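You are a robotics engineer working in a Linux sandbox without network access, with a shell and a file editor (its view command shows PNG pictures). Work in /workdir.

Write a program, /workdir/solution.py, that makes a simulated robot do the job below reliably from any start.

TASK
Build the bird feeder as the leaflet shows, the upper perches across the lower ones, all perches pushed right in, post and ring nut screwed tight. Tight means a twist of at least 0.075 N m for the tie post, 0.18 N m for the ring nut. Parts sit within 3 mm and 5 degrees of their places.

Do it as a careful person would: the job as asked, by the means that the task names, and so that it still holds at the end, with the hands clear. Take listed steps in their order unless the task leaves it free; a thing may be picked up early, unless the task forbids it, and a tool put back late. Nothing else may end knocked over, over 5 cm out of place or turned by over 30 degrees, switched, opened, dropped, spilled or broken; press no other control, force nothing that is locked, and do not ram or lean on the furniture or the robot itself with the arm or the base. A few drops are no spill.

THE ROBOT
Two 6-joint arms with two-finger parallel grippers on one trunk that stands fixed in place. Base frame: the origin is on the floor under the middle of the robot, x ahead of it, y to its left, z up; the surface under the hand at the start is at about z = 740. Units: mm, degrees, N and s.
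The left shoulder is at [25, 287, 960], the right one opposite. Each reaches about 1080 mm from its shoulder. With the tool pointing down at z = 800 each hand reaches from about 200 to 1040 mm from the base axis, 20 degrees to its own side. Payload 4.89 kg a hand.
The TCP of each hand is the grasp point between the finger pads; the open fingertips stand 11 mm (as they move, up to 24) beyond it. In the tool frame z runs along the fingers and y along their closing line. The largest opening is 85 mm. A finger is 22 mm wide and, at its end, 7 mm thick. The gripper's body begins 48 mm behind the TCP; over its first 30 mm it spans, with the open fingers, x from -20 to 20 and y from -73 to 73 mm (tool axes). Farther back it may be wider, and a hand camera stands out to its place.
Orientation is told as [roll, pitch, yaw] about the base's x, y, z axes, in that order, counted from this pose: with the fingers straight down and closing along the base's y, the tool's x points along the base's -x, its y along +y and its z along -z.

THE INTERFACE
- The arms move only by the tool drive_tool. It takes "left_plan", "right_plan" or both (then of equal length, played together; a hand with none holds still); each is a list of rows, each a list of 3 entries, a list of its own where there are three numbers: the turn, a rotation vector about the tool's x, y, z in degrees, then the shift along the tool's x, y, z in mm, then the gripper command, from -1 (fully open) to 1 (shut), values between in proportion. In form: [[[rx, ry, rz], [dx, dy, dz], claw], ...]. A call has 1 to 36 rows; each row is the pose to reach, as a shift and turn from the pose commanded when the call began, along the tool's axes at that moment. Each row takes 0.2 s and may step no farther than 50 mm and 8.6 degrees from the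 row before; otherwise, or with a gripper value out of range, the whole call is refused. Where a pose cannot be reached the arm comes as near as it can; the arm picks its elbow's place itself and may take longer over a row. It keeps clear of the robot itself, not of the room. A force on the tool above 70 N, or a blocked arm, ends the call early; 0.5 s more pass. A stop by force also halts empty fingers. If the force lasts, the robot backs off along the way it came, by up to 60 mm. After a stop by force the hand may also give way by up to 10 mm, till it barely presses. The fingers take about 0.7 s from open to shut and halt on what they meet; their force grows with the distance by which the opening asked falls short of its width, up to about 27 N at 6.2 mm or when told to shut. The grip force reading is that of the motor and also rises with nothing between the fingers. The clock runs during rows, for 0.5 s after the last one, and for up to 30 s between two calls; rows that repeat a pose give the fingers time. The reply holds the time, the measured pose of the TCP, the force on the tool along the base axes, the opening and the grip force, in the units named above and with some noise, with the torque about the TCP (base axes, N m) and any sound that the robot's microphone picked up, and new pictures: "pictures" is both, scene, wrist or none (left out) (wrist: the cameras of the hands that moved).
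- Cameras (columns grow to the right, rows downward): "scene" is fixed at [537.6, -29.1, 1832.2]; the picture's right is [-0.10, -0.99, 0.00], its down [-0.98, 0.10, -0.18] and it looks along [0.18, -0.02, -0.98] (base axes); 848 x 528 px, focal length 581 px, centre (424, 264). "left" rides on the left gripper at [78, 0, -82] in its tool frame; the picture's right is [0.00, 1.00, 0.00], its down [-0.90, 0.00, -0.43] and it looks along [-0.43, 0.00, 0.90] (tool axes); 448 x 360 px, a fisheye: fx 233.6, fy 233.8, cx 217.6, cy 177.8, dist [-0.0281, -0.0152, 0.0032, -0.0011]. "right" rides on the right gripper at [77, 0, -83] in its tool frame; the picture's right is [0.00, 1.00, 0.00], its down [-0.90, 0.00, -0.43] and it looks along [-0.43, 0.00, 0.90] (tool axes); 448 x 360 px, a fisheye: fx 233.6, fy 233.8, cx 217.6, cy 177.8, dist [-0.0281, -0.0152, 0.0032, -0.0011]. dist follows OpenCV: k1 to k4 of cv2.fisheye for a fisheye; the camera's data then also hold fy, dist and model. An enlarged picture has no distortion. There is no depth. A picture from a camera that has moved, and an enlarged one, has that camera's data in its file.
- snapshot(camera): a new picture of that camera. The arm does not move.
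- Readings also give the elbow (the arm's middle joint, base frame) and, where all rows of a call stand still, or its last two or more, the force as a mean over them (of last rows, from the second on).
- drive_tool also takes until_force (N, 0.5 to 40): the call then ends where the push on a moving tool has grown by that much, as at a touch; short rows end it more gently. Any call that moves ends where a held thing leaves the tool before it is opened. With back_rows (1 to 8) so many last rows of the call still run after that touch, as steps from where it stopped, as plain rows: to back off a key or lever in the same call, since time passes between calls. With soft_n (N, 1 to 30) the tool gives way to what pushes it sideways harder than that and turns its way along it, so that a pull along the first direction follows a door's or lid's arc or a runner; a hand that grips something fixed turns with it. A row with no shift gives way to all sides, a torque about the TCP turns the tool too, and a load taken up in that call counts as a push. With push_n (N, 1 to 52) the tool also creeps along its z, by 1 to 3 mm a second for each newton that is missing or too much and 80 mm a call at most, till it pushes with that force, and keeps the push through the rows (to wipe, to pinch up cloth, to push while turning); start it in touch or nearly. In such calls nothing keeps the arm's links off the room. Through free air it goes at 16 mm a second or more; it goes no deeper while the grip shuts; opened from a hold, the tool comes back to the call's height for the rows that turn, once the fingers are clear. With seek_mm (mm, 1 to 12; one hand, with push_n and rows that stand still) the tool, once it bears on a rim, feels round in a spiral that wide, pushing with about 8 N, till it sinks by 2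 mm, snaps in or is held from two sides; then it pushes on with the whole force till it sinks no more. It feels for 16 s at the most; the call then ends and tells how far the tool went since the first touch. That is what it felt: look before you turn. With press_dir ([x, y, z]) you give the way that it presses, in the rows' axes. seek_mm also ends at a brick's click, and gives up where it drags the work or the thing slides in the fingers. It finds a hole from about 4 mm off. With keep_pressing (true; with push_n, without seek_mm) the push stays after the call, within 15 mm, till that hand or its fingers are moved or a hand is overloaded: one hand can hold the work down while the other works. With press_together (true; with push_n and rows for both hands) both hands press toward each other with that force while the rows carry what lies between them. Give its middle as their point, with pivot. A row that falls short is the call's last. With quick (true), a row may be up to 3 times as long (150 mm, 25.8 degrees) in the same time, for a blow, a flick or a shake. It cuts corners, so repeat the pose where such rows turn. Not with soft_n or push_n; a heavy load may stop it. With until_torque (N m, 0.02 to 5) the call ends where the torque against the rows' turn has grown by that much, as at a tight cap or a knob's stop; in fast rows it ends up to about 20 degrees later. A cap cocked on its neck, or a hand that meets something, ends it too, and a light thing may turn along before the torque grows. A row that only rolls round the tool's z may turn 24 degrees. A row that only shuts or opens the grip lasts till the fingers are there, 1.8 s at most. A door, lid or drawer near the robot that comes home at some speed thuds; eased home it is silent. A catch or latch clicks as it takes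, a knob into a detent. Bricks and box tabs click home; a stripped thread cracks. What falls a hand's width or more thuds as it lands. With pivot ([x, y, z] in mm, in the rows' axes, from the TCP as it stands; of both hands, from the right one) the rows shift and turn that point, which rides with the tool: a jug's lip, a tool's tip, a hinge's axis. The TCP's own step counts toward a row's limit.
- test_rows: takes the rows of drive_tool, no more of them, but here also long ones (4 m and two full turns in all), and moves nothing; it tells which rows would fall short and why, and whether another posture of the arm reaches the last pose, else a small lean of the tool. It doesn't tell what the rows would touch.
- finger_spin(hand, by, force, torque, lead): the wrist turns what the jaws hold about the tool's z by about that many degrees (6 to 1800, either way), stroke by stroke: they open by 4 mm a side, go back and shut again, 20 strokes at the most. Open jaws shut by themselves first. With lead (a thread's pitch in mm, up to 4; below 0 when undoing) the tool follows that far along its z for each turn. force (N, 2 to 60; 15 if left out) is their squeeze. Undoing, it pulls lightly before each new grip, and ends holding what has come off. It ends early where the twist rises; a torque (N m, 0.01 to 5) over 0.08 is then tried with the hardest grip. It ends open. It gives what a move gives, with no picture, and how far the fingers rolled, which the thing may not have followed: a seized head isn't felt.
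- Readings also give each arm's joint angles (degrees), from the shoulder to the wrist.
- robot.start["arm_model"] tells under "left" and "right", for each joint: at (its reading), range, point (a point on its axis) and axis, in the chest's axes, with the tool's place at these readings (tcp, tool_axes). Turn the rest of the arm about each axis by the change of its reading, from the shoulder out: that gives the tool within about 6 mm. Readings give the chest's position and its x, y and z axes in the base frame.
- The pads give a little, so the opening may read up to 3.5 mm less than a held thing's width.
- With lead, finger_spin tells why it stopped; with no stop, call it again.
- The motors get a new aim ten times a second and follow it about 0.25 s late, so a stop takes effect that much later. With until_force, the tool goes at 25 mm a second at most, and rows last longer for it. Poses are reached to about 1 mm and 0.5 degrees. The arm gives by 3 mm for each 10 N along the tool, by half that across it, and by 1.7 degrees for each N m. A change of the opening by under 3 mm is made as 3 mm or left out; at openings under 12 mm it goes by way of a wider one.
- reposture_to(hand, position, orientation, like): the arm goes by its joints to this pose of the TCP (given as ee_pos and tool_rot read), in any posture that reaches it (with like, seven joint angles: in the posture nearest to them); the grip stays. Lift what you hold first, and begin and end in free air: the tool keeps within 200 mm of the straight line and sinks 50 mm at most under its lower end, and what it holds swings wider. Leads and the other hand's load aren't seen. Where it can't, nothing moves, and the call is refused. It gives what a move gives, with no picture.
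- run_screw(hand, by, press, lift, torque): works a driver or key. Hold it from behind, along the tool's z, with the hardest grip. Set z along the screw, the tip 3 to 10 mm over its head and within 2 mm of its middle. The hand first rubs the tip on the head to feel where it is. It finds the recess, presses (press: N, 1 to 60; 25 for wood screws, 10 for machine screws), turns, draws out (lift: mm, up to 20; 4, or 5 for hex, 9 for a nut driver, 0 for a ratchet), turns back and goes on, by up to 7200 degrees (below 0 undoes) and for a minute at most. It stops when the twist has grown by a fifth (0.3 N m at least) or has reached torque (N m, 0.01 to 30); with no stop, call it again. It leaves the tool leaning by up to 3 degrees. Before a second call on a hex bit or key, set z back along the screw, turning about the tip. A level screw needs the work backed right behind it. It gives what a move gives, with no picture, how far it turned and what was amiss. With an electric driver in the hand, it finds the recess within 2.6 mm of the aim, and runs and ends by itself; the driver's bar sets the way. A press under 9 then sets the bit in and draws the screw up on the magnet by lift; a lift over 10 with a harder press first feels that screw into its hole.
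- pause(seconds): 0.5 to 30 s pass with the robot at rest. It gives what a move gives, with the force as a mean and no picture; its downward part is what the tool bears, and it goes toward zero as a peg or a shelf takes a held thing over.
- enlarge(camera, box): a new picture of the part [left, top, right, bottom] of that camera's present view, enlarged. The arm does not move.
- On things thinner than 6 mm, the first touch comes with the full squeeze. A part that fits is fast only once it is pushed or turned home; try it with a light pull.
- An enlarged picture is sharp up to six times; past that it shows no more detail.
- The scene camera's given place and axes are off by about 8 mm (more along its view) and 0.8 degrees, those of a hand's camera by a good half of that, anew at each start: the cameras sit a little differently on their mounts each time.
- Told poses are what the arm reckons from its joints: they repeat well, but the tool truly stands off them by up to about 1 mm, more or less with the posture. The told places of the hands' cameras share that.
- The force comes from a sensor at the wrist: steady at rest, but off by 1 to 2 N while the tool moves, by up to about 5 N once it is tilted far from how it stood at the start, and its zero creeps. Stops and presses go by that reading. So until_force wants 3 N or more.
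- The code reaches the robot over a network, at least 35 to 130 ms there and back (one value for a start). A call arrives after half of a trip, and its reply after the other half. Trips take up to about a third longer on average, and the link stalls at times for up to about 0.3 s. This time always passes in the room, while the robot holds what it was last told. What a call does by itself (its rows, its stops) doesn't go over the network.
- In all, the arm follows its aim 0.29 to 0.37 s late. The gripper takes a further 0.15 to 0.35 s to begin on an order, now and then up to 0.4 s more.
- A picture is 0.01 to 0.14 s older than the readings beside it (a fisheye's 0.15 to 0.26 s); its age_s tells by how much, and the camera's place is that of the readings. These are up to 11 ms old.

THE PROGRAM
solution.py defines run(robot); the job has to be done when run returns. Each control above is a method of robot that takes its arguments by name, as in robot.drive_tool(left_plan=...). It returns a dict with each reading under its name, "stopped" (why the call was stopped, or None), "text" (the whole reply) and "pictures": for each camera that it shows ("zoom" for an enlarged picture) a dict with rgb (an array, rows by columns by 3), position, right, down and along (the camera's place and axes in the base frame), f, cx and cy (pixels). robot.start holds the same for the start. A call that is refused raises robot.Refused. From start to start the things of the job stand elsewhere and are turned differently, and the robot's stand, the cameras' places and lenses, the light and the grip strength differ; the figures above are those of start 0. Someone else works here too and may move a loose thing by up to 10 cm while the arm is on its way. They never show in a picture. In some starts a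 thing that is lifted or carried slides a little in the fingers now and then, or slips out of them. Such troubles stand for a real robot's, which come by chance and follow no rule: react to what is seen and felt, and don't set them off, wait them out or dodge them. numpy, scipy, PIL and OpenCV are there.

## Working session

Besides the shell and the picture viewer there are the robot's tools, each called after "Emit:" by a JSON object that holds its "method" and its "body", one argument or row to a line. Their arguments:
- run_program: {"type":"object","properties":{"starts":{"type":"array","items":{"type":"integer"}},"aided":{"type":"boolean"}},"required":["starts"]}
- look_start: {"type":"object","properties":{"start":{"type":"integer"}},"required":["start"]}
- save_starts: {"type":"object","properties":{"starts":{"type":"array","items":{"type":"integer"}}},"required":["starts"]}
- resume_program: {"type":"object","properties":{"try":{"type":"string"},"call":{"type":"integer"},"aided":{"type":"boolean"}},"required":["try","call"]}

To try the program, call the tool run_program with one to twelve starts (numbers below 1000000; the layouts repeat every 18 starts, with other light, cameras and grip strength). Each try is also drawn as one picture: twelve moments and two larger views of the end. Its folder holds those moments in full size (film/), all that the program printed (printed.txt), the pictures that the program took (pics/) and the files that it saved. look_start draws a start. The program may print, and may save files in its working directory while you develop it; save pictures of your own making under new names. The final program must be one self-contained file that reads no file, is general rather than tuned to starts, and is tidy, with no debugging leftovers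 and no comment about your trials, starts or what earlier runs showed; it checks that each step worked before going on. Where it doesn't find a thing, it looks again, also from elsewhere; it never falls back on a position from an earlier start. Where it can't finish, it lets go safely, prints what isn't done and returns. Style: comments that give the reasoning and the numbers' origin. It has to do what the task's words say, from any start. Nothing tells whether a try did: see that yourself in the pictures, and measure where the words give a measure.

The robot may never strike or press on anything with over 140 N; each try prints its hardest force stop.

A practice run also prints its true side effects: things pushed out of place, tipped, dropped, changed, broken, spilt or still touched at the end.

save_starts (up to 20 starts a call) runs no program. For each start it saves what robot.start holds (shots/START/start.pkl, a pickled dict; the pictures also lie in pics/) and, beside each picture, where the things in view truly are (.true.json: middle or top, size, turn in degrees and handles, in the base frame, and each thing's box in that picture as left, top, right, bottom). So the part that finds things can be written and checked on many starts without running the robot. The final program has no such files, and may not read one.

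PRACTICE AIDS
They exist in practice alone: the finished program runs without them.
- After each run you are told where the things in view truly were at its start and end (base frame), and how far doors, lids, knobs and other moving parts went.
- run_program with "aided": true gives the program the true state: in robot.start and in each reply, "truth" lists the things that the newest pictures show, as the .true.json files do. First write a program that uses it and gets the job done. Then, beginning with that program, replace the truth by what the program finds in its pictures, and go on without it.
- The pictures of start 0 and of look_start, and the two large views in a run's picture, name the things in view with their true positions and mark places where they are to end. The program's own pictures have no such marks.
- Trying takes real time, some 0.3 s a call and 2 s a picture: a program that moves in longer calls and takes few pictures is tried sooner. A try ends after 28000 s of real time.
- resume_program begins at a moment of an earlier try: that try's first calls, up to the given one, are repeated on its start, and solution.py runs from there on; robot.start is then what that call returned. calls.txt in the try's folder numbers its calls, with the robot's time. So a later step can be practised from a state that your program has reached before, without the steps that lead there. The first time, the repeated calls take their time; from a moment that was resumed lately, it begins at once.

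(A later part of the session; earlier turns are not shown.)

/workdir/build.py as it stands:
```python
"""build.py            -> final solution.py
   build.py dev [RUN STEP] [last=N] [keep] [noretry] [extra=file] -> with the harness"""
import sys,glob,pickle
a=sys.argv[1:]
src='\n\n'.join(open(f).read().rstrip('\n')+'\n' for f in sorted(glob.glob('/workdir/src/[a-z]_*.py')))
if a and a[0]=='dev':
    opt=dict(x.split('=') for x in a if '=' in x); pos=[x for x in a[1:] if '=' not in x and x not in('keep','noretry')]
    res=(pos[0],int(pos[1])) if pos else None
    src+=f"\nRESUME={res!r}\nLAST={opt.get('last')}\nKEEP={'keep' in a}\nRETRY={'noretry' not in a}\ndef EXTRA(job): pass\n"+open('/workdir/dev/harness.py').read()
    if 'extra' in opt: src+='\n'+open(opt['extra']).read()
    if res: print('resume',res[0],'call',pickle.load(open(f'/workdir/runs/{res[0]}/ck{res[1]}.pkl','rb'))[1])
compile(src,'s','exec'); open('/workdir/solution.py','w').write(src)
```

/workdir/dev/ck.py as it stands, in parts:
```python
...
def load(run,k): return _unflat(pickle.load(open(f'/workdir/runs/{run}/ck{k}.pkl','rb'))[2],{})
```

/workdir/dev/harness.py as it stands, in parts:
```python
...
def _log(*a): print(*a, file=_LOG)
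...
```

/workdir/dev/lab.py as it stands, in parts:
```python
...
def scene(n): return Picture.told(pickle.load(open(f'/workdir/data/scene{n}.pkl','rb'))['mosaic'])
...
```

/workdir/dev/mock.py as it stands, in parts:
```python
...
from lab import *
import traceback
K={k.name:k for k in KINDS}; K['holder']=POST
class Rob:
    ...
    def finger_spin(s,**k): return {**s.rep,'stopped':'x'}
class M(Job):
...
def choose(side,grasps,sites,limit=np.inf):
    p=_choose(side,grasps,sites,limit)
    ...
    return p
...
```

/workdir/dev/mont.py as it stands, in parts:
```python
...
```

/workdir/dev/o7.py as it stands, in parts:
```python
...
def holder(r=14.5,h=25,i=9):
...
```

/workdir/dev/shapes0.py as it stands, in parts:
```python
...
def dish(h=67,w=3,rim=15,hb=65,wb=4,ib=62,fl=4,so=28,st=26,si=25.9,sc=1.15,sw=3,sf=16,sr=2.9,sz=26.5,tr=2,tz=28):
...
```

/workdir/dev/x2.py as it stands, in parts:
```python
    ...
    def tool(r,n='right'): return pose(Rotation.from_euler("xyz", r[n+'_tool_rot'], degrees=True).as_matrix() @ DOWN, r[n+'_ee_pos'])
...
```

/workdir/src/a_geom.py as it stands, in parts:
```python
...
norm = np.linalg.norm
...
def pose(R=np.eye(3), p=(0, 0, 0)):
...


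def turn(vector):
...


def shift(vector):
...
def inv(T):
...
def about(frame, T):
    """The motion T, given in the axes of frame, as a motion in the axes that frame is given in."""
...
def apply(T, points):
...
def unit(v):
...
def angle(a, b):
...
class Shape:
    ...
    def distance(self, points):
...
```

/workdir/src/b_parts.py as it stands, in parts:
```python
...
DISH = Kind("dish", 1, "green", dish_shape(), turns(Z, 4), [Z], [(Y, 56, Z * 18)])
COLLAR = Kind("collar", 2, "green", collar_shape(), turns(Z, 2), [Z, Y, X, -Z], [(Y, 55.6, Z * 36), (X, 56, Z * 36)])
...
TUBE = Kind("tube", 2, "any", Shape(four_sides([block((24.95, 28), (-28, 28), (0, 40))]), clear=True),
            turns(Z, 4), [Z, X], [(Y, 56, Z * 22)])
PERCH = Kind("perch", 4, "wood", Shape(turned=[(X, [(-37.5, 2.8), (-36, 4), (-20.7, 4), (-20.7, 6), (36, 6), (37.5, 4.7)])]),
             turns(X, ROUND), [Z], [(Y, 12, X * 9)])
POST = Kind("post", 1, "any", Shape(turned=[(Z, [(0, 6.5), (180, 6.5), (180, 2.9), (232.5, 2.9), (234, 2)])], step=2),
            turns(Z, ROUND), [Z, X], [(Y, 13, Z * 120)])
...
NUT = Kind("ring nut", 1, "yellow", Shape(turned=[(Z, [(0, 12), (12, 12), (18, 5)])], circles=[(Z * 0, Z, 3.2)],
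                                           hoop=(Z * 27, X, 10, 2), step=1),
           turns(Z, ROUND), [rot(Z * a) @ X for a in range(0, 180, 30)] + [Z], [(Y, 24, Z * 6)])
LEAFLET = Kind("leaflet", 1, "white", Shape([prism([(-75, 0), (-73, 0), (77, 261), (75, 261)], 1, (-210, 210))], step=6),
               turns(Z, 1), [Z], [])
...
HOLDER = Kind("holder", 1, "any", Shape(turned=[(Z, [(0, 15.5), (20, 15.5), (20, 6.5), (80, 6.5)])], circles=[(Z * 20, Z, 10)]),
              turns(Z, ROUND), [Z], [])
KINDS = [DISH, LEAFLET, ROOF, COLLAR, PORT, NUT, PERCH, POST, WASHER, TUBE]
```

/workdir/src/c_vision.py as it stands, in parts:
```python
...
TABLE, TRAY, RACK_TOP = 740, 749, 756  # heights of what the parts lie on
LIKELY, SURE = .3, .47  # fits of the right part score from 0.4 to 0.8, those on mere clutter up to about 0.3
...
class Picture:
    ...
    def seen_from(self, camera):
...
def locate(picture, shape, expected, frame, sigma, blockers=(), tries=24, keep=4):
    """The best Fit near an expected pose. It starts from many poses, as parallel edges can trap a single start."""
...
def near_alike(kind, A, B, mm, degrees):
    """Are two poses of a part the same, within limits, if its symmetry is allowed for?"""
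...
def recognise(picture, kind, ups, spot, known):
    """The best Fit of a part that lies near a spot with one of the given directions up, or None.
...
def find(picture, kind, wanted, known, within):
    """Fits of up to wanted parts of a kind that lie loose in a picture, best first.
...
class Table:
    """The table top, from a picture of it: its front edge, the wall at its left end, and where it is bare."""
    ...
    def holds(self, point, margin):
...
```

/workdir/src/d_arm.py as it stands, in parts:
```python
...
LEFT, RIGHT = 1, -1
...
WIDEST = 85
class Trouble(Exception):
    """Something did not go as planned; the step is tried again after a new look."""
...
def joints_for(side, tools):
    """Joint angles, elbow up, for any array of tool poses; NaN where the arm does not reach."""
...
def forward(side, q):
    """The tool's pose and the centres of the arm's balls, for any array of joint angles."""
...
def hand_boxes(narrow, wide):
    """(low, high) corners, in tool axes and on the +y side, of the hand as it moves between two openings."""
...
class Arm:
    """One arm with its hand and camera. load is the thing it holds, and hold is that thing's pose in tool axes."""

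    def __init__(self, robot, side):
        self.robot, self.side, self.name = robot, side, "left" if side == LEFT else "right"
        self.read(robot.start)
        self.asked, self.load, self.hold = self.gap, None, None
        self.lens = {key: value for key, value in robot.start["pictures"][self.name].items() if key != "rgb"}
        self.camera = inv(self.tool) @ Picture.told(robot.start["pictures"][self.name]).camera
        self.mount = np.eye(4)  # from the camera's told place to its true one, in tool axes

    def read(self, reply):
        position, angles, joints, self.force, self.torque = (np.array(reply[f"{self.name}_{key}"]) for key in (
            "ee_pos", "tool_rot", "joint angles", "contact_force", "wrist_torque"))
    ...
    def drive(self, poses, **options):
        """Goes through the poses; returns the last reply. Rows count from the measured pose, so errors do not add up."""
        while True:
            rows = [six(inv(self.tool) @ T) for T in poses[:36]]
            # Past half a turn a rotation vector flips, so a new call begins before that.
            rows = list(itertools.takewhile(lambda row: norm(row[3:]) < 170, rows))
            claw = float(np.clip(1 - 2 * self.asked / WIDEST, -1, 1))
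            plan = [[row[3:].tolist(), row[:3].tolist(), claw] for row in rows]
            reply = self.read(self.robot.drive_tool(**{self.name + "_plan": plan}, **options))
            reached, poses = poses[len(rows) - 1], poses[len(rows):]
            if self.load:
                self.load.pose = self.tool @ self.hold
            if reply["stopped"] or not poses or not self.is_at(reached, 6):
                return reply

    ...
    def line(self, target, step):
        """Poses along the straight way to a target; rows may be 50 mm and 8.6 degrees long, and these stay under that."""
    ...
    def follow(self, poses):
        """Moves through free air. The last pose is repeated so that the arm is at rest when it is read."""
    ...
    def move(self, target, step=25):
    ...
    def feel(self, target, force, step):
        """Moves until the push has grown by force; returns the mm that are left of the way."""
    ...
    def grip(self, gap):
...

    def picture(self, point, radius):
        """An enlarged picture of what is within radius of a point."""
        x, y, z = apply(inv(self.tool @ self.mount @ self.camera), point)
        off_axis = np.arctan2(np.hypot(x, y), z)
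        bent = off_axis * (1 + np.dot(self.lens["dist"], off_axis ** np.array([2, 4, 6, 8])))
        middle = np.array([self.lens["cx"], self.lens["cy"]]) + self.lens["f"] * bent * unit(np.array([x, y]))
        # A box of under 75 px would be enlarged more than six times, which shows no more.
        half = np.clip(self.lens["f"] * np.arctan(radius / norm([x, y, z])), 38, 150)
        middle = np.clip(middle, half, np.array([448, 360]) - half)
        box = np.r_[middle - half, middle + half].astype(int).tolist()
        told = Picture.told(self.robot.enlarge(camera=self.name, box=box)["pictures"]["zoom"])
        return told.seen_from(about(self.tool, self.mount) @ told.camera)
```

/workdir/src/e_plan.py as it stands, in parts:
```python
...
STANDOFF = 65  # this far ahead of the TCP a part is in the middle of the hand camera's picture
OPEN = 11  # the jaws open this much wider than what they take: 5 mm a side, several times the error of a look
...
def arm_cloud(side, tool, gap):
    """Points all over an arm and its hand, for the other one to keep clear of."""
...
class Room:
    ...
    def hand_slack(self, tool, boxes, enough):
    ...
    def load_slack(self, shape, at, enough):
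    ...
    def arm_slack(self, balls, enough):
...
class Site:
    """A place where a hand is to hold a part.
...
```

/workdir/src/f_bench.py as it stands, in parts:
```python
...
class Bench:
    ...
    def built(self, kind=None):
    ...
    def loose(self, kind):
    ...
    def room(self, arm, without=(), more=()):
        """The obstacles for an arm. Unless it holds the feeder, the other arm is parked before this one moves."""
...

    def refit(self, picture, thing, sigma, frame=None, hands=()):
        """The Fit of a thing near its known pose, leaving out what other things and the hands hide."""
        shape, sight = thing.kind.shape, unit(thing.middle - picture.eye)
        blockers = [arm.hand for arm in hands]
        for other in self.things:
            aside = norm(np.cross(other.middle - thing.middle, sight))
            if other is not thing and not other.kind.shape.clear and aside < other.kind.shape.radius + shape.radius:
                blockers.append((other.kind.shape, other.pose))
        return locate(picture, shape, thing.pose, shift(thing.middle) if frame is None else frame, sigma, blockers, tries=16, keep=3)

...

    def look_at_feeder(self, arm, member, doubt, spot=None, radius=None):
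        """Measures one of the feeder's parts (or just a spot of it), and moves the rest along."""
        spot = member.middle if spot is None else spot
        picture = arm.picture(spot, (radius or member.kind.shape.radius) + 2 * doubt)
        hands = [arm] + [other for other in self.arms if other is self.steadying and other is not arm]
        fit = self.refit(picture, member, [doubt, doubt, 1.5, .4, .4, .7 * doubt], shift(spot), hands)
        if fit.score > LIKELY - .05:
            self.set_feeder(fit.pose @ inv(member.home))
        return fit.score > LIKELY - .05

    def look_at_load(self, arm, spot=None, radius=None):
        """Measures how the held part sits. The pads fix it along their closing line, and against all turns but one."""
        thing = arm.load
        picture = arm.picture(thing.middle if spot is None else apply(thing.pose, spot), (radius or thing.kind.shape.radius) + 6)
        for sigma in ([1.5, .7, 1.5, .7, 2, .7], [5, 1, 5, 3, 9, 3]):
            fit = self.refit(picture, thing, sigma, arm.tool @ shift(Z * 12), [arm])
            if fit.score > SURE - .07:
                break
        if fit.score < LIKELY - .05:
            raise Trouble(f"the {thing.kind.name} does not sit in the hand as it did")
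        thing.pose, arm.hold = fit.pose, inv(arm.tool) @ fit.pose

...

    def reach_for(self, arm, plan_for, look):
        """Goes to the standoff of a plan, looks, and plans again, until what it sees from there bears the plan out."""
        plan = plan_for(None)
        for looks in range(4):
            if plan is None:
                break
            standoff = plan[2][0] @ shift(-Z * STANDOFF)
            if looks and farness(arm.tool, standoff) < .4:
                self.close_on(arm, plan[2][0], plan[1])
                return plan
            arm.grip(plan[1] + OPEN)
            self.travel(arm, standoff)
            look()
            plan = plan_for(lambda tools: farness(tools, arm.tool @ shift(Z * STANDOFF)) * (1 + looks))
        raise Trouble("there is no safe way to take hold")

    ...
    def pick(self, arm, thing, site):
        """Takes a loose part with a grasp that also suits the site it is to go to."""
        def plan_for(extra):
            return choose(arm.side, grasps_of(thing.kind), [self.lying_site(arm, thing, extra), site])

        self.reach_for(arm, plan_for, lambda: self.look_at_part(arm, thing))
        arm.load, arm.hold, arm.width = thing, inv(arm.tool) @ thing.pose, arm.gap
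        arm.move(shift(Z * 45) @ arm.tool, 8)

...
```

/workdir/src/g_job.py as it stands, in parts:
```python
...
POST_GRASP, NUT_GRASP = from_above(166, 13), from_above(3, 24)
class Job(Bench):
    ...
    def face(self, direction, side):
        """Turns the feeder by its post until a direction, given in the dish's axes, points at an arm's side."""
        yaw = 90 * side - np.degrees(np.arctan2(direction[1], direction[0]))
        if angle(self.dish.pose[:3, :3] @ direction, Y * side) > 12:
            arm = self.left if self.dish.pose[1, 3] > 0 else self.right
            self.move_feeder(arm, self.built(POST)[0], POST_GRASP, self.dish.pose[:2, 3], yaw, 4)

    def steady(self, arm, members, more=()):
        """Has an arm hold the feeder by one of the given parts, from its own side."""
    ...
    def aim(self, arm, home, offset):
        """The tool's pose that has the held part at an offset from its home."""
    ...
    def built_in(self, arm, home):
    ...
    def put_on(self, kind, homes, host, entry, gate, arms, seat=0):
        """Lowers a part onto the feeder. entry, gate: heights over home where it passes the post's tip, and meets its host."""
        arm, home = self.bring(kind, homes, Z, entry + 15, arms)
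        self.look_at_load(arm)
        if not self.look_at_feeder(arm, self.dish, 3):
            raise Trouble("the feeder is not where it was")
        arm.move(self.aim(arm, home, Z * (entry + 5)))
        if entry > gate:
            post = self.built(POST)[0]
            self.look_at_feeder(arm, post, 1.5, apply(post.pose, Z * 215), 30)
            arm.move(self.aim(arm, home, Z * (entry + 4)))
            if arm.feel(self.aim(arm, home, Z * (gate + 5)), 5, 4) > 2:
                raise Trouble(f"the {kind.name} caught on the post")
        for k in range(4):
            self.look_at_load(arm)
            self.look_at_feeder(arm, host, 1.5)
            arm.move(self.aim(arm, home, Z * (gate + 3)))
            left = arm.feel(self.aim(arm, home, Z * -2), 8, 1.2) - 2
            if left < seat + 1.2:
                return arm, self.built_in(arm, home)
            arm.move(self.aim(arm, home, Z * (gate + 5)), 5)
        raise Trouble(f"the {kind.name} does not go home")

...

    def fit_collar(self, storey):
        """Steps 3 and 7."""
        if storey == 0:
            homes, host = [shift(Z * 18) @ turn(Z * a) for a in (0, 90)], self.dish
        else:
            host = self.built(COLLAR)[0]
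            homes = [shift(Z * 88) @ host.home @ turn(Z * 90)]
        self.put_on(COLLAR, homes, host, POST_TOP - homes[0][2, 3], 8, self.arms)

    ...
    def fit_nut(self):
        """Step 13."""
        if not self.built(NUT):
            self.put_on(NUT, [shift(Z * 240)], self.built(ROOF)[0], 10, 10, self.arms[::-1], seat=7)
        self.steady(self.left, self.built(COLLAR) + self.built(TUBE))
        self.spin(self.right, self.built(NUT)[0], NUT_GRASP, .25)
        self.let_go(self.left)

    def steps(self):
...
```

View /workdir/pics/m.png

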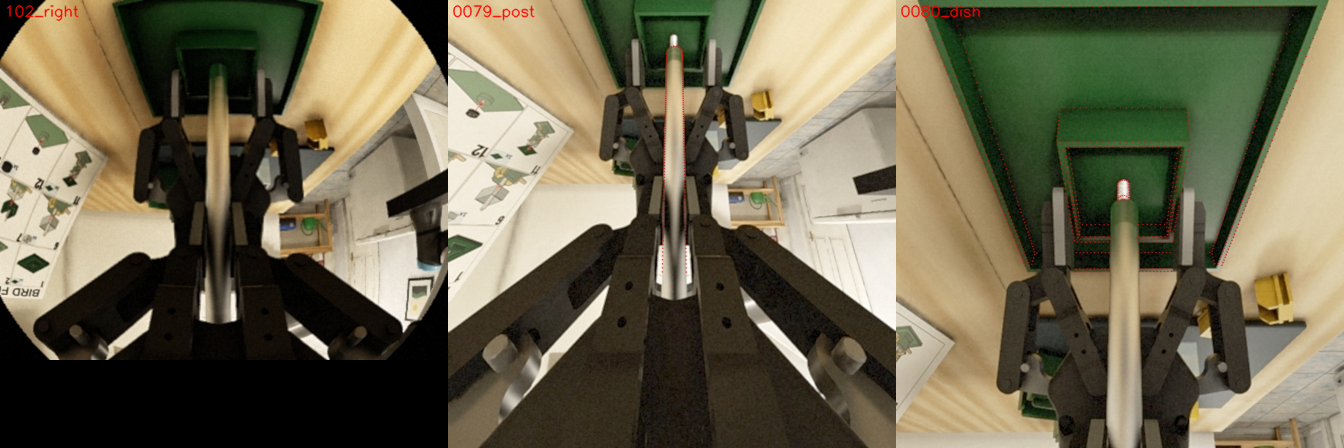

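```bash
cd /workdir && python3 - <<'EOF'
s=open('src/f_bench.py').read()
a=s.index('    def refit(self'); b=s.index('    def look_at_feeder')
s=s[:a]+'''    def refit(self, picture, thing, sigma, frame=None, hands=(), expected=None):
        """The Fit of a thing near its known (or another) pose, leaving out what other things and the hands hide."""
        shape, sight = thing.kind.shape, unit(thing.middle - picture.eye)
        expected = thing.pose if expected is None else expected
        blockers = [arm.hand for arm in hands]
        for other in self.things:
            aside = norm(np.cross(other.middle - thing.middle, sight))
            if other is not thing and not other.kind.shape.clear and aside < other.kind.shape.radius + shape.radius:
                if {other.kind, thing.kind} != {POST, HOLDER}:
                    blockers.append((other.kind.shape, other.pose))
        frame = shift(apply(expected, shape.middle)) if frame is None else frame
        return locate(picture, shape, expected, frame, sigma, blockers, tries=16, keep=3)

    def settle(self, picture, thing, fit, hands=()):
        """One view tells little of a part's distance. If the part lies flat, the height of its floor tells the rest."""
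        shape, middle = thing.kind.shape, apply(fit.pose, thing.kind.shape.middle)
        up = max((fit.pose[:3, :3] @ up for up in thing.kind.ups), key=lambda up: up[2])
        flat = about(shift(middle), turn(unit(np.cross(up, Z)) * angle(up, Z))) @ fit.pose
        lowest, sight, fits = apply(flat, shape.corners)[:, 2].min(), unit(middle - picture.eye), []
        for floor in {HOLDER: [TRAY], PERCH: [RACK_TOP, TRAY, TABLE]}.get(thing.kind, [TRAY, TABLE]):
            if angle(up, Z) < 5 and abs(floor - lowest) < 7:
                expected = shift(sight * (floor - lowest) / min(sight[2], -.3)) @ flat
                fits.append(self.refit(picture, thing, [2, 2, .3, .3, .3, 2], None, hands, expected))
        return max([other for other in fits if other.score > fit.score - .04], key=lambda other: other.score, default=fit)

    def look_at_part(self, arm, thing):
        """Measures a loose part and its neighbours from nearby."""
        # The post's ends hardly show, so it is measured by its holder.
        holders = [holder for holder in self.loose(HOLDER) if thing.kind is POST and near_alike(POST, holder.pose, thing.pose, 15, 15)]
        seen = holders[0] if holders else thing
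        kind, radius = seen.kind, seen.kind.shape.radius
        picture = arm.picture(seen.middle, radius + 15)
        fit = self.refit(picture, seen, [4, 4, 4, 4, 4, 4], hands=[arm])
        if len(kind.ups) > 2 and (radius < 30 or fit.score < SURE):
            # From above, a small part's ways of lying are easily mixed up.
            known = [(other.kind.shape, other.pose) for other in self.things if other is not thing]
            rival = recognise(picture, kind, kind.ups, thing.middle, known + [arm.hand])
            if rival and rival.merit > fit.score - .05 and not near_alike(kind, rival.pose, fit.pose, 3, 6):
                fit = max(fit, self.refit(picture, thing, [2] * 6, None, [arm], rival.pose), key=lambda fit: fit.score)
        if fit.score < LIKELY:
            self.things = [other for other in self.things if other not in (thing, seen)]
            raise Trouble(f"a {thing.kind.name} is not where it was")
        thing.pose = seen.pose = self.settle(picture, seen, fit, [arm]).pose
        neighbours = [other for k in KINDS[2:] for other in self.loose(k) if other is not thing
                      and norm(other.middle - thing.middle) < min(radius, 45) + other.kind.shape.radius + 35]
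        if neighbours and not holders:
            picture = arm.picture(thing.middle, 120)
            for other in neighbours:
                fit = self.refit(picture, other, [3, 3, 3, 2, 2, 2], hands=[arm])
                if fit.score > LIKELY and fit.count > 150 and other.kind is not POST:
                    other.pose = fit.pose

'''+s[b:]
a=s.index('    def look_at_load'); b=s.index('    def reach_for')
s=s[:a]+'''    def look_at_load(self, arm):
        """Measures how the held part sits. The pads fix it along their closing line, and against all turns but one."""
        thing, pads = arm.load, arm.tool @ shift(Z * 12)
        picture = arm.picture(thing.middle, thing.kind.shape.radius + 8)
        fit = self.refit(picture, thing, [.6, .5, .6, .5, 1, .5], pads, [arm], arm.tool @ arm.taken)
        slid = self.refit(picture, thing, [5, .7, 5, 2, 8, 2], pads, [arm])
        if slid.score > fit.score + .04:
            fit, arm.taken = slid, inv(arm.tool) @ slid.pose
        if fit.score < LIKELY - .05:
            raise Trouble(f"the {thing.kind.name} does not sit in the hand as it did")
        thing.pose, arm.hold = fit.pose, inv(arm.tool) @ fit.pose

    # -- taking and letting go

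    def close_on(self, arm, tool, width):
        """From the standoff, goes in and shuts the jaws."""
        arm.open_to(width + OPEN)
        arm.follow(arm.line(tool @ shift(-Z * STANDOFF), 25) + [tool @ shift(-Z * back) for back in (55, 45, 40)])
        if arm.feel(tool, 5, 4) > 2.5:
            arm.move(tool @ shift(-Z * STANDOFF))
            raise Trouble("a finger met something on its way in")
        arm.grip(0)
        # The pads give, so the opening may read up to 3.5 mm under the width.
        if not width - 4.5 < arm.gap < width + 2:
            self.let_go(arm)
            raise Trouble(f"the jaws shut to {arm.gap:.0f} mm on a part of {width:.0f} mm")
        arm.width = arm.gap

    def let_go(self, arm):
        arm.load = None
        arm.open_to(min(arm.gap + OPEN, WIDEST))
        if self.steadying is arm:
            self.steadying = None
        arm.move(arm.tool @ shift(-Z * STANDOFF), 12)

'''+s[b:]
s=s.replace("            arm.grip(plan[1] + OPEN)\n","            arm.open_to(plan[1] + OPEN)\n")
s=s.replace("        arm.load, arm.hold, arm.width = thing, inv(arm.tool) @ thing.pose, arm.gap\n","        arm.load = thing\n        arm.hold = arm.taken = inv(arm.tool) @ thing.pose\n")
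open('src/f_bench.py','w').write(s)

s=open('src/d_arm.py').read()
s=s.replace('''    """One arm with its hand and camera. load is the thing it holds, and hold is that thing's pose in tool axes."""''',
'''    """One arm with its hand and camera.

    load: the thing it holds. taken, hold: that thing's pose in tool axes, as it was gripped and as it was last seen.
    width: the opening that the jaws shut to.
    """''')
s=s.replace("self.asked, self.load, self.hold = self.gap, None, None","self.asked = self.width = self.gap\n        self.load = self.taken = self.hold = None")
s=s.replace('''    def picture(self''','''    def open_to(self, gap):
        if self.asked == 0 or abs(gap - self.gap) > 2:
            self.grip(gap)

    def seek(self, way, width, force):
        """Pushes along a way and feels round for a hole; returns the reply."""
        return self.drive([self.tool] * 2, push_n=force, seek_mm=width, press_dir=(way @ self.tool[:3, :3]).tolist())

    def picture(self''')
s=s.replace('''"""Goes through the poses; returns the last reply. Rows count from the measured pose, so errors do not add up."""''','''"""Goes through the poses; returns the last reply. Rows are reckoned from the measured pose, so errors do not add up."""''')
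open('src/d_arm.py','w').write(s)

s=open('src/g_job.py').read()
a=s.index('        for k in range(4):\n            self.look_at_load(arm)'); b=s.index('    def fit_collar')
s=s[:a]+'''        for tries in range(4):
            if tries or entry > gate:
                self.look_at_load(arm)
            self.look_at_feeder(arm, host, 1.5)
            arm.move(self.aim(arm, home, Z * (gate + 3)))
            left = arm.feel(self.aim(arm, home, Z * -2), 8, 1.2) - 2
            if left > seat + 1.2 and tries:
                arm.seek(-Z, 3, 12)
                left = arm.tool[2, 3] - self.aim(arm, home, Z * 0)[2, 3]
            _log('   left', left)
            if left < seat + 1.2:
                return arm, self.built_in(arm, home)
            arm.move(self.aim(arm, home, Z * (gate + 5)), 5)
        raise Trouble(f"the {kind.name} does not go home")

    def spin_space(self, at, grasp):
        """Points all over the room that the right arm takes up as it spins a part."""
        tools = [at @ turn(Z * a) @ grasp[0][0] for a in range(0, 360, 30)]
        return [arm_cloud(RIGHT, tool, grasp[1][0] + OPEN)[::3] for tool in tools]

    def spin(self, arm, thing, grasp, torque):
        def plan_for(nearness):
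            site = Site([thing.pose @ S for S in thing.kind.alike], [np.eye(4)], self.room(arm, [thing]), TABLE,
                        lambda tools: np.abs(joints_for(arm.side, tools)[:, 5]) / 30)
            return choose(arm.side, grasp, [site])

        self.reach_for(arm, plan_for, lambda: self.look_at_feeder(arm, self.dish, 2))
        for _ in range(4):
            reply = arm.read(self.robot.finger_spin(hand=arm.name, by=1800, force=20, torque=torque, lead=1))
            _log('   spin', repr(reply["stopped"]), [k for k in reply if not k.startswith(('left', 'right'))])
            if reply["stopped"] or 'twist' in reply['text']:
                break
        self.let_go(arm)

    def fit_post(self):
        """Step 2."""
        home = shift(Z * 16)
        at = self.dish.pose @ home
        self.steady(self.left, [self.dish], [apply(at, POST.shape.skin)] + self.spin_space(at, POST_GRASP))
        if not self.built(POST):
            self.put_on(POST, [home], self.dish, 12, 12, [self.right], seat=5)
        self.spin(self.right, self.built(POST)[0], POST_GRASP, .11)
        self.let_go(self.left)

'''+s[b:]
s=s.replace("POST_GRASP, self.dish.pose[:2, 3], yaw, 4)","POST_GRASP, self.dish.pose[:2, 3], yaw, 7)")
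s=s.replace("self.steady(self.left, self.built(COLLAR) + self.built(TUBE))","self.steady(self.left, self.built(COLLAR) + self.built(TUBE), self.spin_space(self.built(NUT)[0].pose, NUT_GRASP))")
open('src/g_job.py','w').write(s)
EOF
cd dev && sed -i 's/^import traceback/import traceback, lab\nlab._log=lambda *a:None/; s/return {\*\*s.rep,.stopped.:.x.}/return {**s.rep,"stopped":"x","text":""}/' mock.py && python3 - <<'EOF'
# refresh the leaflet in the stored finds
from lab import *
P=pickle.load(open('../data/poses.pkl','rb'))
for n in range(18):
    F=pickle.load(open(f'../data/found{n}.pkl','rb')); p=scene(n).seen_from(P[n][0]); d=F[0][1]
    t=Table(p,d[:3,3])
    if n in (0,3,6):
        f=find(p,LEAFLET,1,[(DISH.shape,d)],lambda q,m:t.holds(q,m) and t.end+250<q[1]<t.wall-250)
        F=[(nm,f[0].pose if nm=='leaflet' else T) for nm,T in F]; pickle.dump(F,open(f'../data/found{n}.pkl','wb'))
    L=[T for nm,T in F if nm=='leaflet'][0]
    print(n,t.front,t.end,t.wall,apply(L,LEAFLET.shape.middle).round(),end=' | ')
EOF
OMP_NUM_THREADS=1 timeout 500 python3 mock.py 0 1 2
```

```text
0 576.0 -644.0 628.0 [1090.  -18.  878.] | 1 616.0 -612.0 680.0 [1109.   46.  872.] | 2 576.0 -636.0 628.0 [1059.   90.  877.] | 3 572.0 -600.0 676.0 [1092.   67.  878.] | 4 572.0 -596.0 688.0 [1050.   81.  877.] | 5 576.0 -632.0 628.0 [1057.   65.  883.] | 6 624.0 -744.0 532.0 [1141.  -68.  875.] | 7 628.0 -672.0 584.0 [1146.  -17.  863.] | 8 572.0 -692.0 584.0 [1061.  -11.  876.] | 9 676.0 -644.0 624.0 [1180.  -71.  880.] | 10 620.0 -740.0 508.0 [1093.  -21.  879.] | 11 628.0 -648.0 632.0 [1112.   -0.  877.] | 12 568.0 -512.0 724.0 [1052.  115.  874.] | 13 576.0 -608.0 632.0 [1094.    3.  863.] | 14 676.0 -548.0 732.0 [1171.  194.  870.] | 15 576.0 -600.0 684.0 [1079.   59.  876.] | 16 576.0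 -544.0 680.0 [1074.  -41.  860.] | 17 572.0 -688.0 524.0 [1074.  -82.  884.] | 0 [688. -72.] disL2/2@0 posR2/6@30>30 colL3/0@45>45 porL4/1@15>15 porL8/1@15>15 perR7/2@16>15 perR7/2@16>15 tubL3/0@45>45 colL2/0@30>30 porL7/3@30>60 porL6/1@15>15 perR7/2@16>15 perR7/2@16>15 tubL2/0@45>45 rooR4/0@4>15 wasR11/4@1>0 nutR10/8@19>75 calls 374 rows 3304 out 0 41s
1 [728.  16.] disL2/2@0 posR2/6@31>30 colL2/0@45>45 lower port: there is no free way for the left arm calls 64 rows 630 out 0 4s
2 [688.  -0.] disR2/2@0 posR2/6@30>30 colL3/0@30>30 lower port: there is no free way for the left arm calls 66 rows 653 out 0 6s
```

```bash
cd /workdir && python3 build.py dev keep last=7 && cat > lg <<'EOF'
#!/bin/bash
# lg RUN FROMSTEP [TOSTEP] : compact log
d=$(ls -d /workdir/runs/$1* | head -1)
awk -v a=$2 -v b=${3:-99} '/^=== /{on=($2>=a && $2<=b)} on' $d/log.txt | sed -E 's/; the commanded pose is now the measured one//g; s/stopped in row [0-9]+ \((left|right) hand\)/STOP/; s/ +/ /g; s/\[ /[/g; s/ [0-9.]+s$//' | cut -c1-${W:-200}
EOF
chmod +x lg
```

```text
(no output)
```

Emit:
{"method": "run_program", "body": {
  "starts": [0],
  "aided": true
}}

```text
start 0: the program ran to its end; ended at 533 s after 196 calls; force stops 0; side effects: none; picture: runs/015_start0/film.png
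truly, at the start (base frame, mm): seed dish middle [792.0, 3.0, 754.0], turned -99.0 degrees; port collar middle [874.0, 362.0, 781.0], turned 66.0 degrees; feeding port middle [783.0, 351.0, 763.0], turned 136.0 degrees; perch middle [661.0, -253.0, 762.0], turned -85.0 degrees; feeding port middle [680.0, 87.0, 754.0], turned 24.0 degrees; perch middle [703.0, -249.0, 762.0], turned -85.0 degrees; seed tube middle [772.0, 281.0, 769.0], turned 72.0 degrees; port collar middle [881.0, 211.0, 781.0], turned -30.0 degrees; feeding port middle [700.0, 375.0, 763.0], turned 79.0 degrees; perch middle [745.0, -245.0, 762.0], turned -85.0 degrees; feeding port middle [715.0, 118.0, 752.0], turned 38.0 degrees; perch middle [787.0, -241.0, 762.0], turned -85.0 degrees; seed tube middle [754.0, 194.0, 769.0], turned -92.0 degrees; feeder roof middle [940.0, -343.0, 765.0], turned 176.0 degrees; rain washer middle [766.0, -360.0, 753.0], turned -103.0 degrees; tie post middle [776.0, -402.0, 866.0], turned -85.0 degrees
truly, at the end (base frame, mm): seed dish middle [692.0, -66.0, 754.0], turned 89.0 degrees; port collar middle [874.0, 362.0, 781.0], turned 66.0 degrees; feeding port middle [691.0, -99.0, 800.0], turned -91.0 degrees; perch middle [692.0, -115.0, 775.0], turned -90.0 degrees; feeding port middle [680.0, 87.0, 754.0], turned 24.0 degrees; perch middle [703.0, -249.0, 762.0], turned -85.0 degrees; seed tube middle [772.0, 281.0, 769.0], turned 72.0 degrees; port collar middle [692.0, -66.0, 790.0], turned 89.0 degrees; feeding port middle [692.0, -33.0, 800.0], turned 89.0 degrees; perch middle [745.0, -245.0, 762.0], turned -85.0 degrees; feeding port middle [715.0, 118.0, 752.0], turned 38.0 degrees; perch middle [787.0, -241.0, 762.0], turned -85.0 degrees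; seed tube middle [754.0, 194.0, 769.0], turned -92.0 degrees; feeder roof middle [940.0, -343.0, 765.0], turned 176.0 degrees; rain washer middle [766.0, -360.0, 753.0], turned -103.0 degrees; tie post middle [692.0, -66.0, 873.0], turned -161.0 degrees
perch 17 at [17.  -0.3 -0.3] [ 0.4 -0.5  0.2]
perch 14 at [13.7 -0.3  0.7] [ 1.1 -0.5 -0.9]
perch 11 at [11.2  0.2  0.3] [ 0.3 -1.1  2.8]
perch 8 at [8.  0.1 0.3] [-0.2 -1.   2. ]
perch 5 at [ 5.3 -0.1  0.1] [ 1.2 -2.2  2.2]
perch 3 at [3.4 0.3 0.1] [-0.3 -2.   2.9]
perch 1 at [ 1.4 -0.   0.1] [ 0.9 -4.4  2.8]
perch 0 at [ 1.3 -0.  -0. ] [ 1.3 -5.8  4.5]
perch -1 at [-0.   0.1 -0.4] [ 0.6 -9.4  3.8]
perch -2 at [-1.   0.3 -0.3] [  1.1 -10.8   2.7]
perch -3 at [-2.   0.2 -0.3] [  2.4 -13.4   2.9]
perch -4 at [-3.7 -0.  -0.4] [  2.9 -14.5   1. ]
perch -6 at [-5.6 -0.1 -0.9] [  3.1 -15.9  -0.9]
```

```bash
cd /workdir && grep "^===" runs/015_start0/log.txt && W=250 ./lg 015 2 4 | grep -E "fit|left|spin|STOP|until|seek"
```

```text
=== 0 look over the table call 0 real 0s
=== 1 dish call 41 real 90s
=== 2 tie post call 55 real 153s
=== 3 lower collar call 88 real 515s
=== 4 lower port call 109 real 613s
=== 5 lower port call 126 real 669s
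=== 6 lower perch call 156 real 784s
=== 7 end call 196 real 962s
 #57 fit dish 0.52 n952 at [688. -68. 754.] moved [0.1 0.9 -0.2 0. 0.1 -0.1] vs truth [1. -0. 0.]
 #59 124s l 12 {'until_force': 5} p[688.1 -53.2 766.4] r[0. 60. 90.] F[3.6 4.9 -1.7] g67.5
 #63 fit feeder 0.53 n274 at [775.5 -401.3 789.5] moved [-1.1 1.7 3.8 0.2 -0. -0.9]
 #63 fit feeder 0.53 n274 at [775.8 -401.4 789.1] moved [-0.1 0. 0.1 0. -0.1 -0.2]
 #65 138s r 12 {'until_force': 5} p[772.6 -400.5 874.8] r[-0. -30. -16.] F[-0.9 -2. -0.1] g24.1
 #70 fit post 0.51 n145 at [689.2 -67.1 900.5] moved [-0. -0.3 -0. 0. -0.3 -0. ] vs truth [0.2 -2.1 0.5]
 #70 fit post 0.52 n147 at [689.2 -68.7 900.6] moved [1.2 -0.3 -0.9 -0. -1.1 -0.1] vs truth [0.2 -3.7 0.6]
 #71 fit dish 0.51 n976 at [687.9 -68.1 753.8] moved [-0.1 -0.1 -0.3 -0. 0. 0. ] vs truth [-0.1 0.9 -0.2]
 #73 fit dish 0.52 n900 at [687.8 -68.2 753.8] moved [-0.1 -0.1 0.1 -0.1 0. -0. ] vs truth [-0.2 0.8 -0.2]
 #75 163s r 17 {'until_force': 8} p[688. -72.3 887. ] r[0. -30. 90.] F[0.8 0.8 -1.6] g12.9 STOP: the force on the tool changed by as much as was asked; the commanded pose now lies on the row's line, as far along as the tool got
 left 5.355291879536216
 #79 fit dish 0.51 n674 at [688.4 -67.4 754. ] moved [0.6 0.8 0.2 0.1 -0.1 0. ] vs truth [0.4 0.6 -0. ]
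 #81 178s r 12 {'until_force': 5} p[688.6 -67.2 945.8] r[-0. -0. 15.] F[0.2 0.1 0.3] g23.5
 #83 242s r finger_spin {'hand': 'right', 'by': 1800, 'force': 20, 'torque': 0.11, 'lead': 1} p[688.1 -68.5 943.8] r[-0. -0. -135.] F[-0.2 0.3 -0.5] g19.9 fingers rolled: 1050.0 strokes: 7
 spin None ['stopped', 'text', 'time_s', 'chest position', 'chest axes', 'fingers rolled', 'strokes', 'truth', 'pictures']
 #84 287s r finger_spin {'hand': 'right', 'by': 1800, 'force': 20, 'torque': 0.11, 'lead': 1} p[688.8 -68.3 942. ] r[0. 1. 6.] F[0.5 0.4 -0.2] g19.6 fingers rolled: 382.0 strokes: 5 stopped: the twist at the wrist rose to the torque asked for
 spin 'the twist at the wrist rose to the torque asked for' ['stopped', 'text', 'time_s', 'chest position', 'chest axes', 'fingers rolled', 'strokes', 'truth', 'pictures']
 #91 fit collar 0.55 n488 at [881.8 210.2 780.9] moved [-0.5 -0.7 1.1 -0. -0. 0. ] vs truth [0.8 -0.8 -0.1]
 #91 fit collar 0.55 n488 at [881.8 210.1 780.9] moved [0.1 0.2 -0.1 -0. -0. 0. ] vs truth [0.8 -0.9 -0.1]
 #93 317s l 12 {'until_force': 5} p[881. 208. 787.3] r[-0. -45. 60.] F[-6.1 -0.5 0.6] g66.9
 #97 fit collar 0.37 n341 at [688.4 -67.8 1034.4] moved [1.1 -0.7 2.2 -0.2 -2. -0.2] vs truth [0.4 -0.8 0.4]
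 #97 fit collar 0.50 n300 at [689.3 -67.7 1033.6] moved [1.2 -0.7 3.5 -0.1 0.4 -0.3] vs truth [1.3 -0.7 -0.4]
 #98 fit dish 0.60 n310 at [688.8 -68.8 753.8] moved [0.3 -1.5 -0.2 0. 0.1 0.1] vs truth [0.8 -0.8 -0.2]
 #100 fit post 0.44 n92 at [688.8 -68.3 872.8] moved [-0. 0.4 0. -0. -0. -0. ] vs truth [0.8 -0.3 -0.2]
 #102 338s l 36 {'until_force': 5} p[685. -67.2 896.2] r[-0. -45. 0.] F[-4.6 2.4 -1. ] g56.0
 #103 343s l 22 {'until_force': 5} p[684.5 -68. 812.5] r[-0. -45. 0.] F[-5.3 2.6 -1.3] g56.0
 #104 fit collar 0.41 n300 at [688.4 -68.5 802.8] moved [0.2 -0.1 0. 0.1 0.4 0.1] vs truth [1.4 -0.5 -0.2]
 #104 fit collar 0.41 n300 at [688.4 -68.5 802.7] moved [0.2 -0.2 0.1 0.3 0.7 0.2] vs truth [1.4 -0.5 -0.3]
 #105 fit dish 0.53 n678 at [688.9 -68.5 753.9] moved [0.2 0.1 0.2 0.1 -0. 0.1] vs truth [0.9 -0.5 -0.1]
 #107 348s l 13 {'until_force': 8} p[685.3 -68. 799.4] r[-0. -46. 0.] F[-4.5 2.5 2.1] g56.0
 left -0.26884788543358895
 #112 fit port 0.67 n519 at [783.9 351. 763.8] moved [-0.5 0.3 -0. -0.4 -0.2 -0.1] vs truth [0.9 -0. 0.8]
 #112 fit port 0.64 n519 at [784.2 350.7 763.4] moved [-0.4 0.4 0.6 -0.1 -0. -0. ] vs truth [1.2 -0.3 0.4]
 #113 fit collar 0.22 n111 at [871.1 362.7 778.2] moved [-3.7 1.3 -4.7 -0.1 0.1 0.4] vs truth [-2.9 0.7 -2.8]
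 #113 fit tube 0.34 n345 at [773.2 280.5 769.6] moved [-0. 0.2 -0.2 -0.4 0.1 -0.1] vs truth [1.2 -0.5 0.6]
 #115 366s l 12 {'until_force': 5} p[770.6 363.4 775.6] r[0. -15. -44.] F[-0.8 1.6 -0.2] g36.7
 #119 fit port 0.49 n404 at [689.5 -34.4 841.5] moved [1. 0.9 -0.2 -0. 0. 0. ] vs truth [1.5 0.6 0.5]
 #119 fit port 0.49 n404 at [689.5 -34.3 841.6] moved [1.1 0.9 -0.2 0. 0. 0.1] vs truth [1.5 0.7 0.6]
 #120 fit dish 0.64 n573 at [689.3 -68.6 754.4] moved [0.4 -0. 0.5 -0.1 0.1 -0.1] vs truth [1.3 -0.6 0.4]
 #122 fit collar 0.44 n230 at [689.2 -67.8 790.2] moved [-0.1 0.6 -0.2 0.1 -0.1 -0.2] vs truth [1.2 0.2 0.2]
 #124 385s l 30 {'until_force': 8} p[688.3 -16.5 812.8] r[0. -15. -90.] F[-0.3 -0.3 3.8] g26.0
 left 0.4830609358632496
```

View /workdir/runs/015_start0/film.png

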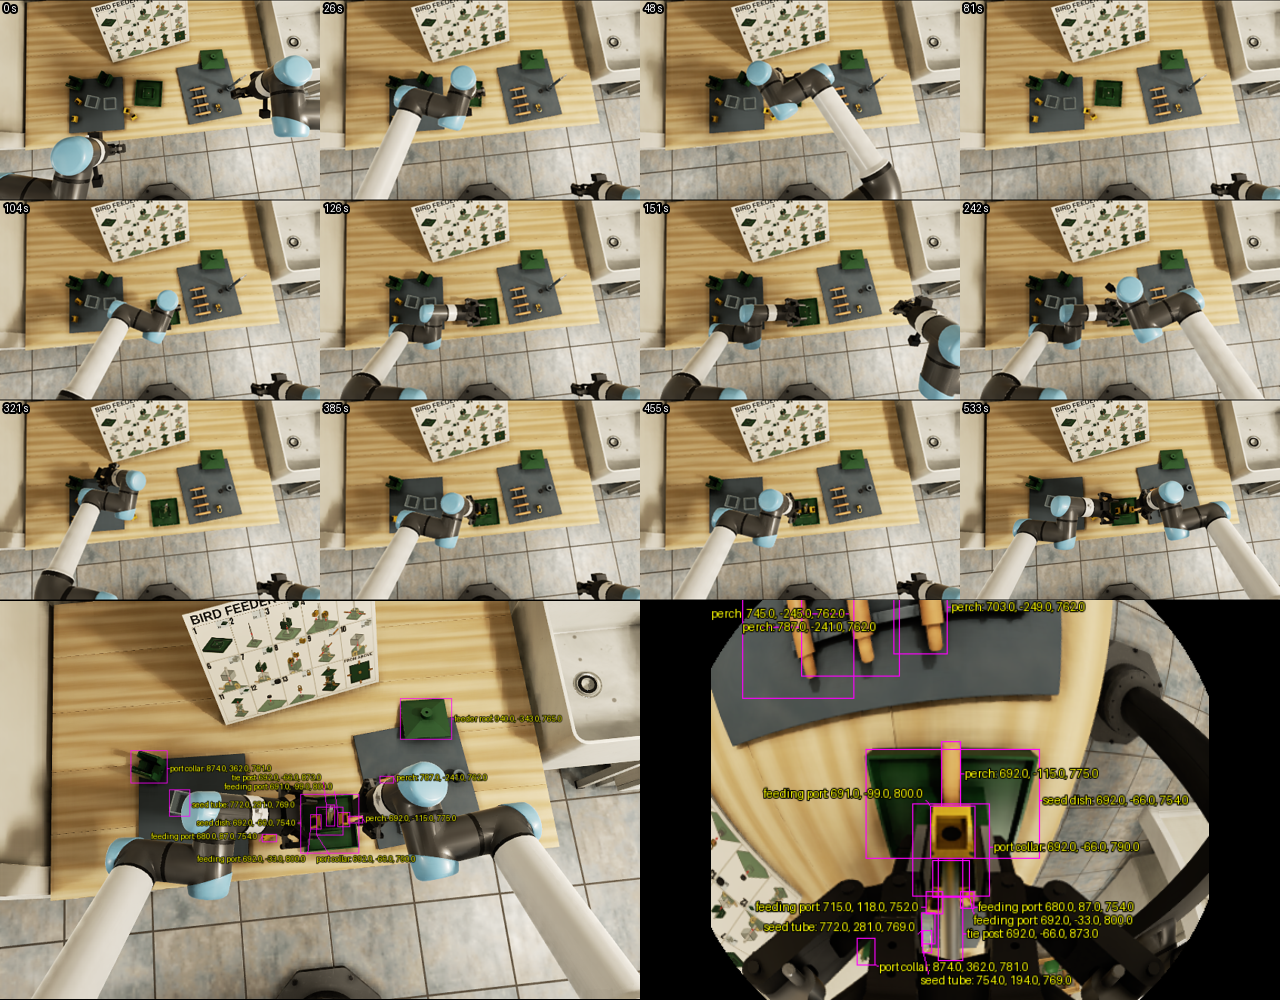

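```bash
cd /workdir && W=170 ./lg 015 5 6 | grep -E "fit|left|spin|STOP|until|seek|plan" | uniq | tail -42; for d in runs/008* runs/009*; do echo $d $(stat -c '%y' $d/solution.py | cut -c12-19) $(stat -c '%y' $d/film.png | cut -c12-19); done
```

```text
 #132 407s r 13 {'until_force': 5} p[687.6 -67.6 945.5] r[-0. -0. 60.] F[0.4 -0.5 0.2] g23.5
 #137 421s r 6 {'until_force': 4} p[689.9 -68.1 945.6] r[0. -0. -120.] F[-0.2 -0.6 -3.1] g12.9
 #140 fit dish 0.59 n695 at [690.1 -68.1 754. ] moved [0.4 0.9 0.1 -0.1 0.1 -0.4] vs truth [0.1 0.9 -0. ]
 plan L 7.4 z[-0. -0.3 -1. ] x[0.2 0.9 -0.3] z[-0. -0.3 -1. ] x[0. 1. -0.3]
 plan L None
 plan L 7.4 z[-0. -0.3 -1. ] x[0.2 0.9 -0.3] z[-0. -0.3 -1. ] x[0. 1. -0.3]
 #143 fit port 0.70 n515 at [700.9 375.3 763.4] moved [0.3 0.6 -0.8 -0.3 0. 0.1] vs truth [0.9 0.3 0.4]
 #143 fit port 0.70 n516 at [700.9 375.1 763.2] moved [0.1 0.4 0.4 -0. -0.1 -0. ] vs truth [0.9 0.1 0.2]
 plan L 7.7 z[-0. -0.3 -1. ] x[0.2 0.9 -0.3] z[-0. -0.3 -1. ] x[0. 1. -0.3]
 #145 444s l 12 {'until_force': 5} p[704.1 391.2 778.7] r[0. -15. -101.] F[1.7 1.5 0.2] g36.7
 plan L 1.5 z[-0. -0.3 -1. ] x[0. 1. -0.3]
 #149 fit port 0.51 n396 at [689.7 -34.9 841.4] moved [-0. 1. -0.1 -0. -0. 0.3] vs truth [0.7 1.1 0.4]
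 #149 fit port 0.52 n396 at [689.7 -34.9 841.4] moved [0. 1. -0.1 0.1 -0. 0.5] vs truth [0.7 1.1 0.4]
 #150 fit dish 0.69 n561 at [691.1 -68.6 754.3] moved [1. -0.5 0.3 -0.1 0. 0.1] vs truth [1.1 0.4 0.3]
 #152 fit collar 0.52 n211 at [691. -68.8 790.8] moved [-0.2 -0.3 0.5 -0.2 -0.1 0. ] vs truth [1. 0.2 0.8]
 #154 463s l 29 {'until_force': 8} p[691. -18.8 816.2] r[-0. -16. -90.] F[0. 1.9 3.7] g26.0
 left 0.24076001378105572
 plan L 2.4 z[-0. -0.7 -0.7] x[0. 0.7 -0.7]
 #159 fit dish 0.55 n642 at [691.1 -68.6 754.1] moved [0.1 0.4 -0.7 0.2 0. -0.1] vs truth [1.1 0.4 0.1]
 plan L 2.5 z[-0. -0.7 -0.7] x[0. 0.7 -0.7]
 #161 476s l 12 {'until_force': 5} p[691.7 -68.4 811.5] r[-0. -45. -90.] F[2.8 4.3 -1.4] g66.9
 plan R 7.6 z[-0. 0.3 -1. ] x[0.1 -1. -0.3] z[0. 0.3 -1. ] x[-0. -1. -0.3]
 plan R 3.5 z[-0. 0.3 -1. ] x[0.1 -0.9 -0.3] z[0. 0.3 -1. ] x[-0. -1. -0.3]
 plan R None
 plan R 3.5 z[-0. 0.3 -1. ] x[0.1 -0.9 -0.3] z[0. 0.3 -1. ] x[-0. -1. -0.3]
 #164 fit perch 0.63 n158 at [661.2 -253.9 763.5] moved [-0.9 -0.7 4.1 -3.3 -0.3 -0.3] vs truth [0.2 -0.9 1.5]
 #164 fit perch 0.57 n159 at [661.1 -252.5 762. ] moved [0. -0.2 0.1 0. 0. 0.1] vs truth [0.1 0.5 -0. ]
 #165 fit ring nut 0.20 n179 at [678. -334.6 756.8] moved [-1.3 -0.8 -0.9 -0.1 -0.2 0.2]
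 #165 fit perch 0.59 n158 at [745.7 -243.7 760.9] moved [-0.3 1.8 2.5 -0.2 -0. 0.2] vs truth [0.7 1.3 -1.1]
 #165 fit perch 0.56 n157 at [703.2 -247.7 761.1] moved [-0.8 1.6 2.2 -0.2 -0. -0. ] vs truth [0.2 1.3 -0.9]
 plan R 6.8 z[-0. 0.2 -1. ] x[0.1 -1. -0.2] z[0. 0.3 -1. ] x[-0. -1. -0.3]
 #167 491s r 13 {'until_force': 5} p[662.5 -267. 781. ] r[0. -14. 95.] F[0.1 0.5 0. ] g23.5
 plan R 1.7 z[0. 0.3 -1. ] x[-0. -1. -0.3]
 #171 fit perch 0.34 n134 at [690.3 -146.8 776.8] moved [-0.2 -0.4 0. 0.1 0.4 0. ] vs truth [0.3 -1.8 1.8]
 #171 fit perch 0.36 n134 at [690.4 -145.7 775.9] moved [-0.9 -0.4 1.2 0.3 -0.2 -0.1] vs truth [0.4 -0.7 0.9]
 #172 fit collar 0.00 n0 at [691.2 -68.6 790.1] moved [0. 0. 0. 0. 0. 0.] vs truth [0.2 0.4 0.1]
 #174 fit perch 0.33 n152 at [690.3 -138.4 775.9] moved [-0.3 -0.1 -0. 0. 0.2 0. ] vs truth [0.3 -1.4 1.9]
 #174 fit perch 0.36 n152 at [690.3 -137.7 775.5] moved [-0.7 0.3 0.6 -0.2 -0.4 0. ] vs truth [0.3 -0.7 1.5]
 #175 fit collar 0.00 n0 at [691.2 -68.6 790.1] moved [0. 0. 0. 0. 0. 0.] vs truth [0.2 0.4 0.1]
 #177 fit perch 0.33 n152 at [690. -138.2 775.6] moved [-0.1 -0. 0.1 0. 0.2 0. ] vs truth [0. -1.2 1.6]
 #177 fit perch 0.34 n152 at [690. -137.7 775.1] moved [-0.2 0. 0.8 -0. -0.3 -0. ] vs truth [0. -0.7 1.1]
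 #178 fit collar 0.00 n0 at [691.2 -68.6 790.1] moved [0. 0. 0. 0. 0. 0.] vs truth [0.2 0.4 0.1]
runs/008_start12 05:49:10 00:00:00
runs/009_start18 05:51:02 00:00:00
runs/009_start19 05:50:38 00:00:00
runs/009_start20 05:51:27 00:00:00
runs/009_start21 05:51:27 00:00:00
runs/009_start22 05:50:38 00:00:00
runs/009_start23 05:50:37 00:00:00
runs/009_start24 05:51:03 00:00:00
runs/009_start25 05:51:27 00:00:00
runs/009_start26 05:51:27 00:00:00
runs/009_start27 05:51:02 00:00:00
runs/009_start28 05:50:37 00:00:00
runs/009_start29 05:51:02 00:00:00
```

```bash
cd /workdir && grep -ciE "sound|click|thud" runs/015_start0/log.txt; cd dev && cat > dbg1.py <<'EOF'
import sys; n=sys.argv[1]; sys.argv=sys.argv[:1]
exec(open('mock.py').read())
r=Rob(int(n)); r.w={}; j=M(r); j.n=int(n)
_route=lab.route
def rt(arm,target,room,front):
    try: return _route(arm,target,room,front)
    except Trouble:
        print('FAIL',arm.name,'load',arm.load and arm.load.kind.name,'gap',arm.gap)
        for T in (arm.tool,target):
            q=joints_for(arm.side,T); print(T[:3,3],T[:3,2],q,'hand',room.hand_slack(T,hand_boxes(arm.gap,arm.gap),25),'arm',room.arm_slack(forward(arm.side,q)[1],25),'load',arm.load and room.load_slack(arm.load.kind.shape,T@arm.hold,25),front)
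        raise
lab.route=rt
for name,step in j.steps():
    costs=[]
    try: step()
    except Trouble as e: print(name,e); break
EOF
for n in 1 2; do OMP_NUM_THREADS=1 python3 dbg1.py $n; done
```

```text
0
FAIL left load None gap 37.0
[ 728.     16.   1008.98] [ 0.  0. -1.] [ 21.28  40.9   53.53  94.43  90.   -83.72] hand 15.606209122607993 arm 25 load None 616.0
[658.69 356.17 843.08] [ 0.25  0.01 -0.97] [ -7.16  23.89 115.11 153.33  89.06  -1.75] hand 25.0 arm 25 load None 616.0
lower port there is no free way for the left arm
FAIL left load None gap 37.0
[ 688.     -0.   1008.98] [ 0.  0. -1.] [ 23.56  36.81  60.42  97.22  90.   -96.44] hand 15.655722686830586 arm 25 load None 576.0
[675.1  169.94 841.21] [ 0.26  0.03 -0.97] [ 12.24  30.86 103.58 148.69  94.75  18.  ] hand 25.0 arm 25 load None 576.0
lower port there is no free way for the left arm
```

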